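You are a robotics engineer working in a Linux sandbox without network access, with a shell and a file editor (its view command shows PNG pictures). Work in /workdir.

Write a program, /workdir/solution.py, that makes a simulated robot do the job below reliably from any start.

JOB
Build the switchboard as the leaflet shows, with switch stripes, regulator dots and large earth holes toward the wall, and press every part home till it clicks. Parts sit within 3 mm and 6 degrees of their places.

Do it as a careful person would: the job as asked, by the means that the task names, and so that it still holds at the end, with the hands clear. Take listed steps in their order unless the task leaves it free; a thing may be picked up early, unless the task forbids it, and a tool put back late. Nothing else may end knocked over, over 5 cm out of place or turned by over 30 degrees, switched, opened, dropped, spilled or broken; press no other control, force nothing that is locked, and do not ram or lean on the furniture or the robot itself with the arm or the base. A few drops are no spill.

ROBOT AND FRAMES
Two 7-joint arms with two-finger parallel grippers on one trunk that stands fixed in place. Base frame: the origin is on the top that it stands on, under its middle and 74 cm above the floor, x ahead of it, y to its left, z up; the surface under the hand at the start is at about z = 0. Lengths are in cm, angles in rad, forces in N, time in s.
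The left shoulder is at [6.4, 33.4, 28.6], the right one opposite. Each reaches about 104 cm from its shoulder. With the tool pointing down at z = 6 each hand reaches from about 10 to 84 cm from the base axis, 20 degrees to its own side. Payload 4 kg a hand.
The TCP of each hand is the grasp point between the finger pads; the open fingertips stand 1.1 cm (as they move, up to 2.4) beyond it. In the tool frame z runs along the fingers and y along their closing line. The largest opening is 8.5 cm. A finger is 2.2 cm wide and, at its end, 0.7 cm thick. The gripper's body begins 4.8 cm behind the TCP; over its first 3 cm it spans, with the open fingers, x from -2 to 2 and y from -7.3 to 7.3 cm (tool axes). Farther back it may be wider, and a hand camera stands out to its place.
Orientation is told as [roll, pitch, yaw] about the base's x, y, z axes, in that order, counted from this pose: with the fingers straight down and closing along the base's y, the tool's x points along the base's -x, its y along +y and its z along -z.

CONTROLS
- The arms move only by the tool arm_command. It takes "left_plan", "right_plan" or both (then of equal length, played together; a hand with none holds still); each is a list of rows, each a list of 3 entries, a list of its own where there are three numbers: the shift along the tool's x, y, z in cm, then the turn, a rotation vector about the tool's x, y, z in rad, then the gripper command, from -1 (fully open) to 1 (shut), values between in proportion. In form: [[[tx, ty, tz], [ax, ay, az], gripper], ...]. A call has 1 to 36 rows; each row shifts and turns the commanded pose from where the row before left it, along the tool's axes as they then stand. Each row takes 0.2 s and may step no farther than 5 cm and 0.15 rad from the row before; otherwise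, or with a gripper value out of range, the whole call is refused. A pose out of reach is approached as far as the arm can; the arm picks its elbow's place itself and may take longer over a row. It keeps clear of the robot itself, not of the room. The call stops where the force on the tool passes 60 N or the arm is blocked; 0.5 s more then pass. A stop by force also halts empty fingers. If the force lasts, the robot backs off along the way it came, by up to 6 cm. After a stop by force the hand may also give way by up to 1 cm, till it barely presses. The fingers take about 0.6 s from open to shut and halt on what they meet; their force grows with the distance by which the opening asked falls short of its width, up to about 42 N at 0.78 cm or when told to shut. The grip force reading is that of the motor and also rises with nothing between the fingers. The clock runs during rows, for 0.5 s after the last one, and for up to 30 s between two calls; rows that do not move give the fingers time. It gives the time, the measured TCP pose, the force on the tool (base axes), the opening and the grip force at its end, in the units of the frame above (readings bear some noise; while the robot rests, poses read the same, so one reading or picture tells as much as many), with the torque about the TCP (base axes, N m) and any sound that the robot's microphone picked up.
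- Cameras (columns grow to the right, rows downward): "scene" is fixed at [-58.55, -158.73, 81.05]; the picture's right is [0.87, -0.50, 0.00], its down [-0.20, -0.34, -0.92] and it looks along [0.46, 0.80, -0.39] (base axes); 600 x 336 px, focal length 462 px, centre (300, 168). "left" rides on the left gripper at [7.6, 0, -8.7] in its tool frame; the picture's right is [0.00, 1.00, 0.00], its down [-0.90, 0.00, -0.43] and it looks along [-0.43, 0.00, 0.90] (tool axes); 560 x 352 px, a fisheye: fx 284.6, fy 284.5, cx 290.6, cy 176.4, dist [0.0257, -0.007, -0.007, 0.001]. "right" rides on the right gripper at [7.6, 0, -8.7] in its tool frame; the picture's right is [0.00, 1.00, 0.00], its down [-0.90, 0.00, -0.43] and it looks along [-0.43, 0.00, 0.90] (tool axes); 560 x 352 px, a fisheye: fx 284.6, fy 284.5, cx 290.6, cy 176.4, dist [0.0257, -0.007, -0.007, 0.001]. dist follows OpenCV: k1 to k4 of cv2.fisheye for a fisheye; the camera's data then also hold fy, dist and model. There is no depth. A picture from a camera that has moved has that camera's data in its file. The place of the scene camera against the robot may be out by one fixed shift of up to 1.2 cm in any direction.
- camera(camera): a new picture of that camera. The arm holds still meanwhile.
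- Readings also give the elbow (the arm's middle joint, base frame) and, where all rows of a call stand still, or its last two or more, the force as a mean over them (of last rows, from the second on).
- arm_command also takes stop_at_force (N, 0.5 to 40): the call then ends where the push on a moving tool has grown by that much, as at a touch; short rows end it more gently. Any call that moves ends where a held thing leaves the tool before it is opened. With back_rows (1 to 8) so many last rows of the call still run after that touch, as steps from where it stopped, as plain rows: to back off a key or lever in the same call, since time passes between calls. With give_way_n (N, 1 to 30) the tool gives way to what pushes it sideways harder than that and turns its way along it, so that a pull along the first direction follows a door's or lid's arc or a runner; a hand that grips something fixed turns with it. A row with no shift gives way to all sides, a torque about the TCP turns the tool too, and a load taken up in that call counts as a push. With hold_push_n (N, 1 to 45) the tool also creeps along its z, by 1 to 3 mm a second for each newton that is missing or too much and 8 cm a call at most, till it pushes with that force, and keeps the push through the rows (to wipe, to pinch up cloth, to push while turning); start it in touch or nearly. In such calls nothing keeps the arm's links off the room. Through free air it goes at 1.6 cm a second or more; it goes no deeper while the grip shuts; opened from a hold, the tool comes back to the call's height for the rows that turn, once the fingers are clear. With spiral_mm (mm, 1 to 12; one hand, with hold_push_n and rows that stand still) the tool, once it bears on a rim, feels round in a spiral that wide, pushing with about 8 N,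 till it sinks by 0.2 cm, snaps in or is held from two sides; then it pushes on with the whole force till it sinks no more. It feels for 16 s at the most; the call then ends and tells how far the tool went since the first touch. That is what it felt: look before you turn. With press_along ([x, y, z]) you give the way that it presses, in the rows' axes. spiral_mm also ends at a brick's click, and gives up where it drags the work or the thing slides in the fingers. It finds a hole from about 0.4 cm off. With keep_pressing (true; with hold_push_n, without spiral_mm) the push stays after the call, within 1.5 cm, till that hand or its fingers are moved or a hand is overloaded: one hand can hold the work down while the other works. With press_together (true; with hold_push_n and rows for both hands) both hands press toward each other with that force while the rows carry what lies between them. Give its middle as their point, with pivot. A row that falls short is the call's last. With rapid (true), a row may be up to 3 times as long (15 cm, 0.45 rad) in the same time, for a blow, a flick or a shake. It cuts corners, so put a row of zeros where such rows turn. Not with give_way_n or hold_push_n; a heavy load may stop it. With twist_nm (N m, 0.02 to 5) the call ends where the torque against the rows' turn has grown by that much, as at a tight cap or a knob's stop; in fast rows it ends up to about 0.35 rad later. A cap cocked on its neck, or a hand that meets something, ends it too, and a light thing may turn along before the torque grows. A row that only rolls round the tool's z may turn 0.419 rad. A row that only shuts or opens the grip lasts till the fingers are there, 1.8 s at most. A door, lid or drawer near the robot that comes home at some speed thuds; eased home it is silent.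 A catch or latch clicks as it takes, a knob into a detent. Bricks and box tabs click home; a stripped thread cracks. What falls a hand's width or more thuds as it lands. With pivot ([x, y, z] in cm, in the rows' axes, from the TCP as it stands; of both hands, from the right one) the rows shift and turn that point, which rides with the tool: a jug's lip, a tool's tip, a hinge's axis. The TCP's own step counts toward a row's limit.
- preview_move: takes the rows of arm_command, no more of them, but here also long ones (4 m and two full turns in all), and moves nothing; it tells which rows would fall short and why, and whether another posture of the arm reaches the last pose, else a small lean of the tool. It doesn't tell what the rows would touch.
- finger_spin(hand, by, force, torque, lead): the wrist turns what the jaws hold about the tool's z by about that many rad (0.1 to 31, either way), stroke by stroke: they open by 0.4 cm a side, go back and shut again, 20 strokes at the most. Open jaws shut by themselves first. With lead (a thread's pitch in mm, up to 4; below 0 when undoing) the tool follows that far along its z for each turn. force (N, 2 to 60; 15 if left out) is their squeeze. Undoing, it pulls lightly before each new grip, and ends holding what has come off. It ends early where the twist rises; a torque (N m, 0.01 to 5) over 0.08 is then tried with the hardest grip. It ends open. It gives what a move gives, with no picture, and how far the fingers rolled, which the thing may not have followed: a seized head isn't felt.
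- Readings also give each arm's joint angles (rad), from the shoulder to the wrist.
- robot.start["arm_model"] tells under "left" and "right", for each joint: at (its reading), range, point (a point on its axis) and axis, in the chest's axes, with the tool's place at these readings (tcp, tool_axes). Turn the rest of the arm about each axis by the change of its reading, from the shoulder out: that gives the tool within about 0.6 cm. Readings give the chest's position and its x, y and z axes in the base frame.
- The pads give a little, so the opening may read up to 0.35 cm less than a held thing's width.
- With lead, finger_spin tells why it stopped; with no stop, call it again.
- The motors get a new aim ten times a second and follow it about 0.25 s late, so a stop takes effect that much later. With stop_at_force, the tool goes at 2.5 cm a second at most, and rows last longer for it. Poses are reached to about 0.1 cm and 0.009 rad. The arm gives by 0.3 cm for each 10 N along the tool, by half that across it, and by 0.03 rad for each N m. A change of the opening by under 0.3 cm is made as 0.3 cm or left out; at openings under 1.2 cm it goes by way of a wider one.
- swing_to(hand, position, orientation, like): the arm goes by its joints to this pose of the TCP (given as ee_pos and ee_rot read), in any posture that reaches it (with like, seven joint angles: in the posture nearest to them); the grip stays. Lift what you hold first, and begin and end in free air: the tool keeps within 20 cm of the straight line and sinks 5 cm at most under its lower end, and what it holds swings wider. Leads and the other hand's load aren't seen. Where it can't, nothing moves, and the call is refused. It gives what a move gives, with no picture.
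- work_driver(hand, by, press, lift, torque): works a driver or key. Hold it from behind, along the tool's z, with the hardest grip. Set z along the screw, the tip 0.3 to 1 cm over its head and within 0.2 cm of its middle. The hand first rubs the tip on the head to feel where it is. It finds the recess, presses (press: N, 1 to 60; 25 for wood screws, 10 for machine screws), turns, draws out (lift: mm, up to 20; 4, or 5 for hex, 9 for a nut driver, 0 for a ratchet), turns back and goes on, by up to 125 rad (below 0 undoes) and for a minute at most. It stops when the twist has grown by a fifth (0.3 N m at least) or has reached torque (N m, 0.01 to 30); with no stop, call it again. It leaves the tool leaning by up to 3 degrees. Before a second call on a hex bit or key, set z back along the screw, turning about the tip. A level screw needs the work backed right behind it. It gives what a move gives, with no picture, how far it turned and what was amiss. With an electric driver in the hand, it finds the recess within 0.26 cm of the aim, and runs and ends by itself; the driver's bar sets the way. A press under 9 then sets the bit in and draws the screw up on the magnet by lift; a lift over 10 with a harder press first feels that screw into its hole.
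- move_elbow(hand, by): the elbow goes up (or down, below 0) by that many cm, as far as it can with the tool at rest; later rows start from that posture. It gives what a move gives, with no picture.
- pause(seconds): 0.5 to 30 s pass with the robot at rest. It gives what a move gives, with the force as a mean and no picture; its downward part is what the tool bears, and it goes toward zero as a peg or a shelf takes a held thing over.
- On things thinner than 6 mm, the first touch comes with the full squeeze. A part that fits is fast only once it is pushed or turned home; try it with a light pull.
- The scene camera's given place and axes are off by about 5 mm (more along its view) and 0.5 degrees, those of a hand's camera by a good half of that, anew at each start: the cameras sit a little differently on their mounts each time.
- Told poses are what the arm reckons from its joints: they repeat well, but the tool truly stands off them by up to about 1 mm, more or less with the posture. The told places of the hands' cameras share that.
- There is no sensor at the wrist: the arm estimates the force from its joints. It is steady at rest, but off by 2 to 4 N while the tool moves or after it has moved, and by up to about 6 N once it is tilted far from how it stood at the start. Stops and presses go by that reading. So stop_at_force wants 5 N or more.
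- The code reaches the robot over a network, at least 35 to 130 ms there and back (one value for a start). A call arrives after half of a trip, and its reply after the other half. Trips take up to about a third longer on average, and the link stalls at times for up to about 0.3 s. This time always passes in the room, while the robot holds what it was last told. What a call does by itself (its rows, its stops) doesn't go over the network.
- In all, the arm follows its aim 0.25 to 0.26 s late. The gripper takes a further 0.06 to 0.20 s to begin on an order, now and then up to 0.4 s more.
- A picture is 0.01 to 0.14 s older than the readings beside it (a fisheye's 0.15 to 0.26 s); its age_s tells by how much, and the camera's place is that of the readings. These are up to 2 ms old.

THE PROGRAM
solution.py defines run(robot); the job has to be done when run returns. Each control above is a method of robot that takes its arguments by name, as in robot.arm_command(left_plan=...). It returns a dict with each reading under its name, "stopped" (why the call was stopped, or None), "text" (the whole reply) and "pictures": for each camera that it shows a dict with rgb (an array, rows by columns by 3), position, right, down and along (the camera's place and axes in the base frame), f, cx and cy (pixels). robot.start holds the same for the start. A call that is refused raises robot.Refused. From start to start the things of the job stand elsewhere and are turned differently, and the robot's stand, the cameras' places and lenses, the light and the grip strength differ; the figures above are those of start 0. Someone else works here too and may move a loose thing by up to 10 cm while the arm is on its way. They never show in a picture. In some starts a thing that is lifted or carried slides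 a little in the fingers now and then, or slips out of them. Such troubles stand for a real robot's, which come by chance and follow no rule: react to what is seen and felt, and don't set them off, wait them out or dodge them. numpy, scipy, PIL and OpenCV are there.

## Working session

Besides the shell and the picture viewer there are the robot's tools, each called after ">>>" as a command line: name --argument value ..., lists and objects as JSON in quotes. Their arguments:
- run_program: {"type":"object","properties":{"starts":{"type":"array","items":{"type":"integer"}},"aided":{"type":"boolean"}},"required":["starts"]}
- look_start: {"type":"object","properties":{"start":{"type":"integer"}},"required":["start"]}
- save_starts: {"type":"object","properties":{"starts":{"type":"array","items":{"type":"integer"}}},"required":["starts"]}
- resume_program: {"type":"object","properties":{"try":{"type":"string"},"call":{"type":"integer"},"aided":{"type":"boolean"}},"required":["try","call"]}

Start 0 reads:
t: 0.0
left_ee_pos: [45.92, -2.19, 36.62]
left_ee_rot: [0.0, 0.0, 0.0]
left_ft_force: [0.0, 0.0, 0.0]
left_torque: [0.0, 0.0, 0.0]
left_opening: 8.51
left_finger_force: 0.2
left_joint angles: [0.766, 0.546, 0.096, 0.927, -0.049, 1.67, 2.452]
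left_elbow: [22.19, 18.19, 64.49]
right_ee_pos: [42.97, -51.5, 27.3]
right_ee_rot: [0.001, 0.002, 0.0]
right_ft_force: [0.0, 0.0, 0.0]
right_torque: [0.0, 0.0, 0.0]
right_opening: 8.51
right_finger_force: 0.0
right_joint angles: [0.021, 0.314, 0.658, 1.651, -0.201, 1.246, -2.464]
right_elbow: [19.4, -33.4, 68.5]
chest position: [-0.0, -0.0, 28.59]
chest axes: [[1.0, 0.0004, 0.0], [-0.0004, 1.0, 0.0], [0.0, 0.0, 1.0]]
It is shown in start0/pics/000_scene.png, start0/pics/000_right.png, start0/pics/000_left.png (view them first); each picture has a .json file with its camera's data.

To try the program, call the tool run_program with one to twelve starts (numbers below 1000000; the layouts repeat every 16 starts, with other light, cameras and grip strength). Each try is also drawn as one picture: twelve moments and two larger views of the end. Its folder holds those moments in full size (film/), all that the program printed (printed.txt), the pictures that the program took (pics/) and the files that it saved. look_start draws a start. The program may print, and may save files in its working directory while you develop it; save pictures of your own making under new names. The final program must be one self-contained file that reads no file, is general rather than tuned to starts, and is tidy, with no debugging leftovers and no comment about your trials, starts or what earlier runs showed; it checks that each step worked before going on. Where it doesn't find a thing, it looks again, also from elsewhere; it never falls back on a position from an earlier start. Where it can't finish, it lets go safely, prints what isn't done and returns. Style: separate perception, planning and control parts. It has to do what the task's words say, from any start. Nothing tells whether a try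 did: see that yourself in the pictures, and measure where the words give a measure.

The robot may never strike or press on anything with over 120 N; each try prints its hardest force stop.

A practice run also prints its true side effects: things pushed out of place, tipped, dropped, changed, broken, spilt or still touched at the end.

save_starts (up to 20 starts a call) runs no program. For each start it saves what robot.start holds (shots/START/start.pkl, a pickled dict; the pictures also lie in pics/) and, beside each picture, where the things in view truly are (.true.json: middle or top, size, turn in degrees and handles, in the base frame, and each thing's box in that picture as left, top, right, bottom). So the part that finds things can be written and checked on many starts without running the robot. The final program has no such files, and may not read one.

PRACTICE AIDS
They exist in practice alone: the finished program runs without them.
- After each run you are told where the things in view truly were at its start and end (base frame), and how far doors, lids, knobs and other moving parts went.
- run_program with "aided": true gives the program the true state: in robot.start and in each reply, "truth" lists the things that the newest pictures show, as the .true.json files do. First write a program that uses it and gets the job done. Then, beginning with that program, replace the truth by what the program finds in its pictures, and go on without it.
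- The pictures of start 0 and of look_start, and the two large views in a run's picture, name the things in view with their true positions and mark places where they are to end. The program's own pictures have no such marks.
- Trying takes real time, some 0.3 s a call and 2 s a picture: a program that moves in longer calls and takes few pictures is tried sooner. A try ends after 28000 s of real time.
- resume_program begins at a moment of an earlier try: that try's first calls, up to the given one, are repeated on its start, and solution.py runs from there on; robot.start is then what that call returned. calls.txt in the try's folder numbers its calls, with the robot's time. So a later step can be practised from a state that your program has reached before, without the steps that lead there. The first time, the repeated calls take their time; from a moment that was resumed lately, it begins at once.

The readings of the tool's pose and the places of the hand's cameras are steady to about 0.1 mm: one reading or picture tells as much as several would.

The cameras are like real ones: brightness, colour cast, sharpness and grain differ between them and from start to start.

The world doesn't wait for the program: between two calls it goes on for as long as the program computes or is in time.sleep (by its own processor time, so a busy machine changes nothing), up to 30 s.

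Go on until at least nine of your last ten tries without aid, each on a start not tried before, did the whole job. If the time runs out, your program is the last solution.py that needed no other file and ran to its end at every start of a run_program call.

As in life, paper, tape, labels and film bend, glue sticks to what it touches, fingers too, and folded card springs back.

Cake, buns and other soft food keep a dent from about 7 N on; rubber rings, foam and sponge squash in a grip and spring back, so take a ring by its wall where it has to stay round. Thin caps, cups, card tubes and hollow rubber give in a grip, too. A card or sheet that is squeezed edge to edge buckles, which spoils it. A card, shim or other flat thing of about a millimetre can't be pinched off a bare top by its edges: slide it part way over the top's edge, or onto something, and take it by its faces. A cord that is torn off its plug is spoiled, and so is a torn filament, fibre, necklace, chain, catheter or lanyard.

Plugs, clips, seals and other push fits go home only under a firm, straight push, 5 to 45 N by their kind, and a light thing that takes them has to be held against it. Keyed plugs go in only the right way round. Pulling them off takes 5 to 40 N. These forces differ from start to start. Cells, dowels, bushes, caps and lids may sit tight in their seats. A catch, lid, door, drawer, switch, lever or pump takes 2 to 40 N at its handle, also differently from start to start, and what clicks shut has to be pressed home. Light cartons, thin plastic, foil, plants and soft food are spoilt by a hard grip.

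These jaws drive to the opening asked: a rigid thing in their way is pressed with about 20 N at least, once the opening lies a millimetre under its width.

```bash
cd /workdir; ls -laR . | head -50; cat start0/pics/*.json; nproc; free -g; python3 -V
```

```text
.:
total 16
drwxr-xr-x  4 agent agent 4096 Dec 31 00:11 .
drwxr-xr-x 22 root  root  4096 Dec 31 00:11 ..
drwxr-xr-x  2 agent agent 4096 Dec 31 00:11 pics
drwxr-xr-x  3 agent agent 4096 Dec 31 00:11 start0

./pics:
total 8
drwxr-xr-x 2 agent agent 4096 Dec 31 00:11 .
drwxr-xr-x 4 agent agent 4096 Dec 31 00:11 ..

./start0:
total 12
drwxr-xr-x 3 agent agent 4096 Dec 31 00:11 .
drwxr-xr-x 4 agent agent 4096 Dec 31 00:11 ..
drwxr-xr-x 2 agent agent 4096 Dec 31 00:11 pics

./start0/pics:
total 932
drwxr-xr-x 2 agent agent   4096 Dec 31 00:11 .
drwxr-xr-x 3 agent agent   4096 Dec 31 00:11 ..
-rw-r--r-- 1 agent agent    267 Jan  1  1970 000_left.json
-rw-r--r-- 1 agent agent 303515 Jan  1  1970 000_left.png
-rw-r--r-- 1 agent agent    266 Jan  1  1970 000_right.json
-rw-r--r-- 1 agent agent 298326 Jan  1  1970 000_right.png
-rw-r--r-- 1 agent agent    198 Jan  1  1970 000_scene.json
-rw-r--r-- 1 agent agent 324372 Jan  1  1970 000_scene.png
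{"position": [38.33, -2.17, 45.27], "right": [-0.0002, 1.0, -0.0001], "down": [0.9021, 0.0002, 0.4314], "along": [0.4314, 0.0001, -0.9021], "f": 284.6, "cx": 290.6, "cy": 176.4, "fy": 284.5, "dist": [0.0257, -0.007, -0.007, 0.001], "model": "fisheye", "age_s": 0.183}{"position": [35.33, -51.49, 35.94], "right": [0.0005, 1.0, 0.0003], "down": [0.9027, -0.0006, 0.4302], "along": [0.4302, 0.0001, -0.9027], "f": 284.6, "cx": 290.6, "cy": 176.4, "fy": 284.5, "dist": [0.0257, -0.007, -0.007, 0.001], "model": "fisheye", "age_s": 0.24}{"position": [-58.55, -158.73, 81.05], "right": [0.8667, -0.4988, 0.0], "down": [-0.1957, -0.3401, -0.9198], "along": [0.4588, 0.7972, -0.3924], "f": 461.6, "cx": 300.0, "cy": 168.0, "age_s": 0.117}2
               total        used        free      shared  buff/cache   available
Mem:               3           0           3           0           0           3
Swap:              0           0           0
Python 3.13.15
```

View /workdir/start0/pics/000_scene.png

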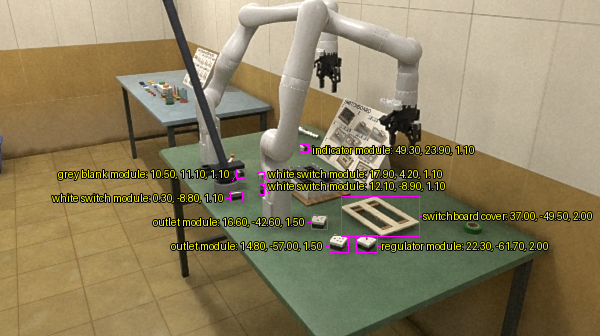

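View /workdir/start0/pics/000_right.png

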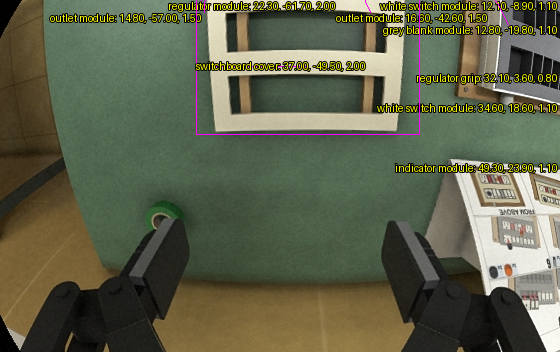

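View /workdir/start0/pics/000_left.png

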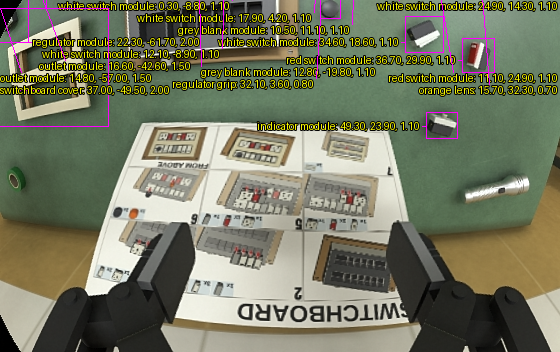

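>>> save_starts --starts '[0,1,2,3,4,5,6,7,8,9,10,11,12,13,14,15]'

```text
shots/0: start.pkl, pics/000_scene.true.json, pics/000_right.true.json, pics/000_left.true.json
shots/1: start.pkl, pics/000_scene.true.json, pics/000_right.true.json, pics/000_left.true.json
shots/2: start.pkl, pics/000_scene.true.json, pics/000_right.true.json, pics/000_left.true.json
shots/3: start.pkl, pics/000_scene.true.json, pics/000_right.true.json, pics/000_left.true.json
shots/4: start.pkl, pics/000_scene.true.json, pics/000_right.true.json, pics/000_left.true.json
shots/5: start.pkl, pics/000_scene.true.json, pics/000_right.true.json, pics/000_left.true.json
shots/6: start.pkl, pics/000_scene.true.json, pics/000_right.true.json, pics/000_left.true.json
shots/7: start.pkl, pics/000_scene.true.json, pics/000_right.true.json, pics/000_left.true.json
shots/8: start.pkl, pics/000_scene.true.json, pics/000_right.true.json, pics/000_left.true.json
shots/9: start.pkl, pics/000_scene.true.json, pics/000_right.true.json, pics/000_left.true.json
shots/10: start.pkl, pics/000_scene.true.json, pics/000_right.true.json, pics/000_left.true.json
shots/11: start.pkl, pics/000_scene.true.json, pics/000_right.true.json, pics/000_left.true.json
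shots/12: start.pkl, pics/000_scene.true.json, pics/000_right.true.json, pics/000_left.true.json
shots/13: start.pkl, pics/000_scene.true.json, pics/000_right.true.json, pics/000_left.true.json
shots/14: start.pkl, pics/000_scene.true.json, pics/000_right.true.json, pics/000_left.true.json
shots/15: start.pkl, pics/000_scene.true.json, pics/000_right.true.json, pics/000_left.true.json
```

>>> look_start --start 1

```text
t: 0.0
left_ee_pos: [54.09, -4.78, 28.74]
left_ee_rot: [0.0, 0.0, 0.002]
left_ft_force: [0.0, 0.0, 0.0]
left_torque: [0.0, 0.0, 0.0]
left_opening: 8.52
left_finger_force: 0.1
left_joint angles: [0.668, 0.787, 0.012, 0.74, -0.009, 1.616, 2.48]
left_elbow: [29.7, 14.99, 58.29]
right_ee_pos: [49.16, -53.85, 29.61]
right_ee_rot: [0.0, 0.0, 0.0]
right_ft_force: [0.0, 0.0, 0.0]
right_torque: [0.0, 0.0, 0.0]
right_opening: 8.52
right_finger_force: 0.1
right_joint angles: [0.009, 0.478, 0.75, 1.377, -0.325, 1.412, -2.405]
right_elbow: [25.69, -33.5, 65.71]
chest position: [-0.01, 0.0, 28.58]
chest axes: [[1.0, 0.0, 0.0], [0.0, 1.0, 0.0], [0.0, 0.0, 1.0]]
pictures: runs/002_start1/pics/000_scene.png, runs/002_start1/pics/000_right.png, runs/002_start1/pics/000_left.png
```

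```bash
cd /workdir; ls -R shots/0 runs; cat shots/0/pics/000_scene.true.json; echo; cat shots/0/pics/000_left.true.json; echo; python3 -c "
import pickle
d=pickle.load(open('shots/0/start.pkl','rb'))
for k,v in d.items():
    if k=='pictures':
        for c,p in v.items(): print(c,{a:(b.shape if a=='rgb' else b) for a,b in p.items()})
    else: print(k,v)
"; pip list 2>/dev/null
```

```text
runs:
002_start1

runs/002_start1:
pics

runs/002_start1/pics:
000_left.json
000_left.png
000_right.json
000_right.png
000_scene.json
000_scene.png

shots/0:
pics
start.pkl

shots/0/pics:
000_left.json
000_left.png
000_left.true.json
000_right.json
000_right.png
000_right.true.json
000_scene.json
000_scene.png
000_scene.true.json
{"time_s": 0.0, "things": [{"name": "white switch module", "centre": [24.9, 14.3, 1.1], "size": [2.2, 4.5, 3.4], "yaw": -51.0, "tilt": 86, "foot_top_z": [-0.1, 2.3]}, {"name": "white switch module", "centre": [0.3, -8.8, 1.1], "size": [2.2, 4.5, 3.4], "yaw": -97.0, "tilt": 86, "foot_top_z": [-0.1, 2.3], "box": [230, 191, 242, 201]}, {"name": "white switch module", "centre": [17.9, 4.2, 1.1], "size": [2.2, 4.5, 3.4], "yaw": 98.0, "tilt": 86, "foot_top_z": [-0.1, 2.3], "box": [257, 172, 264, 179]}, {"name": "grey blank module", "centre": [10.5, 11.1, 1.1], "size": [2.2, 4.5, 2.9], "yaw": -9.0, "tilt": 86, "foot_top_z": [-0.1, 2.3], "box": [236, 169, 245, 178]}, {"name": "white switch module", "centre": [34.6, 18.6, 1.1], "size": [2.2, 4.5, 3.4], "yaw": -150.0, "tilt": 86, "foot_top_z": [-0.1, 2.3]}, {"name": "white switch module", "centre": [12.1, -8.9, 1.1], "size": [2.2, 4.5, 3.4], "yaw": 168.0, "tilt": 86, "foot_top_z": [-0.1, 2.3], "box": [259, 184, 264, 194]}, {"name": "regulator module", "centre": [22.3, -61.7, 2.0], "size": [4.5, 4.5, 3.9], "yaw": -71.0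, "tilt": 0, "foot_top_z": [0.0, 3.9], "box": [356, 235, 377, 252]}, {"name": "outlet module", "centre": [16.6, -42.6, 1.5], "size": [4.5, 4.5, 2.9], "yaw": 133.0, "tilt": 0, "foot_top_z": [0.0, 2.9], "box": [311, 215, 327, 229]}, {"name": "red switch module", "centre": [36.7, 29.9, 1.1], "size": [2.2, 4.5, 3.4], "yaw": 78.0, "tilt": 86, "foot_top_z": [-0.1, 2.3]}, {"name": "indicator module", "centre": [49.3, 23.9, 1.1], "size": [2.2, 4.5, 3.6], "yaw": -10.0, "tilt": 86, "foot_top_z": [-0.1, 2.3], "box": [299, 144, 308, 152]}, {"name": "grey blank module", "centre": [12.8, -19.8, 1.1], "size": [2.2, 4.5, 2.9], "yaw": 64.0, "tilt": 86, "foot_top_z": [-0.1, 2.3]}, {"name": "red switch module", "centre": [11.1, 24.9, 1.1], "size": [2.2, 4.5, 3.4], "yaw": 143.0, "tilt": 86, "foot_top_z": [-0.1, 2.3]}, {"name": "outlet module", "centre": [14.8, -57.0, 1.5], "size": [4.5, 4.5, 2.9], "yaw": 33.0, "tilt": 0, "foot_top_z": [0.0, 2.9], "box": [329, 235, 348, 252]}, {"name": "regulator grip", "centre": [32.1, 3.6, 0.8], "size": [2.7, 2.7, 1.6], "yaw": 74.0, "tilt": 0, "foot_top_z": [0.0, 1.6]}, {"name": "orange lens", "centre": [15.7, 32.3, 0.7], "size": [1.7, 1.7, 1.4], "yaw": 74.0, "tilt": 0, "foot_top_z": [0.0, 1.4]}, {"name": "switchboard cover", "centre": [37.0, -49.5, 2.0], "size": [22.8, 16.4, 0.7], "yaw": -89.0, "tilt": 0, "foot_top_z": [1.6, 2.3], "box": [341, 196, 419, 236]}]}
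{"time_s": 0.0, "things": [{"name": "white switch module", "centre": [24.9, 14.3, 1.1], "size": [2.2, 4.5, 3.4], "yaw": -51.0, "tilt": 86, "foot_top_z": [-0.1, 2.3], "box": [380, -48, 419, -10]}, {"name": "white switch module", "centre": [0.3, -8.8, 1.1], "size": [2.2, 4.5, 3.4], "yaw": -97.0, "tilt": 86, "foot_top_z": [-0.1, 2.3], "box": [236, -148, 259, -142]}, {"name": "white switch module", "centre": [17.9, 4.2, 1.1], "size": [2.2, 4.5, 3.4], "yaw": 98.0, "tilt": 86, "foot_top_z": [-0.1, 2.3], "box": [318, -92, 349, -60]}, {"name": "grey blank module", "centre": [10.5, 11.1, 1.1], "size": [2.2, 4.5, 2.9], "yaw": -9.0, "tilt": 86, "foot_top_z": [-0.1, 2.3], "box": [356, -122, 400, -93]}, {"name": "white switch module", "centre": [34.6, 18.6, 1.1], "size": [2.2, 4.5, 3.4], "yaw": -150.0, "tilt": 86, "foot_top_z": [-0.1, 2.3], "box": [405, 16, 443, 52]}, {"name": "white switch module", "centre": [12.1, -8.9, 1.1], "size": [2.2, 4.5, 3.4], "yaw": 168.0, "tilt": 86, "foot_top_z": [-0.1, 2.3], "box": [226, -119, 262, -93]}, {"name": "regulator module", "centre": [22.3, -61.7, 2.0], "size": [4.5, 4.5, 3.9], "yaw": -71.0, "tilt": 0, "foot_top_z": [0.0, 3.9], "box": [-11, -8, 28, 42]}, {"name": "outlet module", "centre": [16.6, -42.6, 1.5], "size": [4.5, 4.5, 2.9], "yaw": 133.0, "tilt": 0, "foot_top_z": [0.0, 2.9], "box": [39, -67, 92, -10]}, {"name": "red switch module", "centre": [36.7, 29.9, 1.1], "size": [2.2, 4.5, 3.4], "yaw": 78.0, "tilt": 86, "foot_top_z": [-0.1, 2.3], "box": [462, 38, 494, 72]}, {"name": "indicator module", "centre": [49.3, 23.9, 1.1], "size": [2.2, 4.5, 3.6], "yaw": -10.0, "tilt": 86, "foot_top_z": [-0.1, 2.3], "box": [426, 112, 457, 138]}, {"name": "grey blank module", "centre": [12.8, -19.8, 1.1], "size": [2.2, 4.5, 2.9], "yaw": 64.0, "tilt": 86, "foot_top_z":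 [-0.1, 2.3], "box": [157, -111, 197, -74]}, {"name": "red switch module", "centre": [11.1, 24.9, 1.1], "size": [2.2, 4.5, 3.4], "yaw": 143.0, "tilt": 86, "foot_top_z": [-0.1, 2.3], "box": [430, -106, 477, -65]}, {"name": "outlet module", "centre": [14.8, -57.0, 1.5], "size": [4.5, 4.5, 2.9], "yaw": 33.0, "tilt": 0, "foot_top_z": [0.0, 2.9], "box": [-3, -52, 46, 8]}, {"name": "regulator grip", "centre": [32.1, 3.6, 0.8], "size": [2.7, 2.7, 1.6], "yaw": 74.0, "tilt": 0, "foot_top_z": [0.0, 1.6], "box": [320, -1, 340, 18]}, {"name": "orange lens", "centre": [15.7, 32.3, 0.7], "size": [1.7, 1.7, 1.4], "yaw": 74.0, "tilt": 0, "foot_top_z": [0.0, 1.4], "box": [479, -60, 499, -42]}, {"name": "switchboard cover", "centre": [37.0, -49.5, 2.0], "size": [22.8, 16.4, 0.7], "yaw": -89.0, "tilt": 0, "foot_top_z": [1.6, 2.3], "box": [-7, 8, 108, 126]}]}
stopped None
text t: 0.0
left_ee_pos: [45.92, -2.19, 36.62]
left_ee_rot: [0.0, 0.0, 0.0]
left_ft_force: [0.0, 0.0, 0.0]
left_torque: [0.0, 0.0, 0.0]
left_opening: 8.51
left_finger_force: 0.2
left_joint angles: [0.766, 0.546, 0.096, 0.927, -0.049, 1.67, 2.452]
left_elbow: [22.19, 18.19, 64.49]
right_ee_pos: [42.97, -51.5, 27.3]
right_ee_rot: [0.001, 0.002, 0.0]
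right_ft_force: [0.0, 0.0, 0.0]
right_torque: [0.0, 0.0, 0.0]
right_opening: 8.51
right_finger_force: 0.0
right_joint angles: [0.021, 0.314, 0.658, 1.651, -0.201, 1.246, -2.464]
right_elbow: [19.4, -33.4, 68.5]
chest position: [-0.0, -0.0, 28.59]
chest axes: [[1.0, 0.0004, 0.0], [-0.0004, 1.0, 0.0], [0.0, 0.0, 1.0]]
t 0.0
left_ee_pos [45.92, -2.19, 36.62]
left_ee_rot [0.0, 0.0, 0.0]
left_ft_force [0.0, 0.0, 0.0]
left_torque [0.0, 0.0, 0.0]
left_opening 8.51
left_finger_force 0.2
left_joint angles [0.766, 0.546, 0.096, 0.927, -0.049, 1.67, 2.452]
left_elbow [22.19, 18.19, 64.49]
right_ee_pos [42.97, -51.5, 27.3]
right_ee_rot [0.001, 0.002, 0.0]
right_ft_force [0.0, 0.0, 0.0]
right_torque [0.0, 0.0, 0.0]
right_opening 8.51
right_finger_force 0.0
right_joint angles [0.021, 0.314, 0.658, 1.651, -0.201, 1.246, -2.464]
right_elbow [19.4, -33.4, 68.5]
chest position [-0.0, -0.0, 28.59]
chest axes [[1.0, 0.0004, 0.0], [-0.0004, 1.0, 0.0], [0.0, 0.0, 1.0]]
scene {'position': array([ -58.55, -158.73,   81.05]), 'right': array([ 0.8667, -0.4988,  0.    ]), 'down': array([-0.1957, -0.3401, -0.9198]), 'along': array([ 0.4588,  0.7972, -0.3924]), 'f': 461.6, 'cx': 300.0, 'cy': 168.0, 'age_s': 0.117, 'rgb': (336, 600, 3)}
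right {'position': array([ 35.33, -51.49,  35.94]), 'right': array([5.e-04, 1.e+00, 3.e-04]), 'down': array([ 9.027e-01, -6.000e-04,  4.302e-01]), 'along': array([ 4.302e-01,  1.000e-04, -9.027e-01]), 'f': 284.6, 'cx': 290.6, 'cy': 176.4, 'fy': 284.5, 'dist': array([ 0.0257, -0.007 , -0.007 ,  0.001 ]), 'model': 'fisheye', 'age_s': 0.24, 'rgb': (352, 560, 3)}
left {'position': array([38.33, -2.17, 45.27]), 'right': array([-2.e-04,  1.e+00, -1.e-04]), 'down': array([9.021e-01, 2.000e-04, 4.314e-01]), 'along': array([ 4.314e-01,  1.000e-04, -9.021e-01]), 'f': 284.6, 'cx': 290.6, 'cy': 176.4, 'fy': 284.5, 'dist': array([ 0.0257, -0.007 , -0.007 ,  0.001 ]), 'model': 'fisheye', 'age_s': 0.183, 'rgb': (352, 560, 3)}
arm_model {'left': {'at': [0.76533, 0.54681, 0.09564, 0.92694, -0.04974, 1.66976, 2.45254], 'range': [[-3.05433, 3.05433], [-2.19911, 2.19911], [-3.05433, 3.05433], [0.03491, 2.53073], [-3.05433, 3.05433], [-2.04204, 2.04204], [-3.05433, 3.05433]], 'point': [[6.0, 33.0, -12.83], [6.37, 33.39, 0.0], [14.7, 26.27, 17.97], [22.19, 18.2, 35.91], [37.8, 4.52, 37.94], [45.93, -2.19, 38.98], [45.92, -2.2, 22.24]], 'axis': [[0.0, 0.0, -1.0], [0.6928, 0.7211, 0.0], [0.3749, -0.3602, 0.8542], [0.6308, 0.7743, 0.0496], [0.7684, -0.6323, 0.0987], [0.6354, 0.7722, 0.0002], [0.0001, 0.0002, -1.0]], 'slides': [False, False, False, False, False, False, False], 'tcp': [45.92, -2.2, 8.03], 'tool_axes': [[-1.0, -0.0005, -0.0001], [-0.0005, 1.0, 0.0002], [0.0001, 0.0002, -1.0]]}, 'right': {'at': [0.02025, 0.31486, 0.65747, 1.65108, -0.20106, 1.24599, -2.46353], 'range': [[-3.05433, 3.05433], [-2.19911, 2.19911], [-3.05433, 3.05433], [0.03491, 2.53073], [-3.05433, 3.05433], [-2.04204, 2.04204], [-3.05433, 3.05433]], 'point': [[6.0, -33.0, -12.83], [6.01, -33.54, 0.0], [12.54, -34.04,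 20.01], [19.41, -33.4, 39.89], [35.15, -45.27, 33.08], [42.97, -51.55, 29.69], [42.96, -51.52, 12.94]], 'axis': [[0.0, 0.0, 1.0], [-0.0203, 0.9998, 0.0], [-0.3097, -0.0063, -0.9508], [0.5649, 0.8032, -0.1893], [-0.7376, 0.5943, 0.3207], [0.6274, 0.7787, -0.0002], [0.0014, -0.0009, 1.0]], 'slides': [False, False, False, False, False, False, False], 'tcp': [42.94, -51.51, -1.26], 'tool_axes': [[-1.0, 0.0002, 0.0014], [0.0002, 1.0, 0.0009], [-0.0014, 0.0009, -1.0]]}}
```

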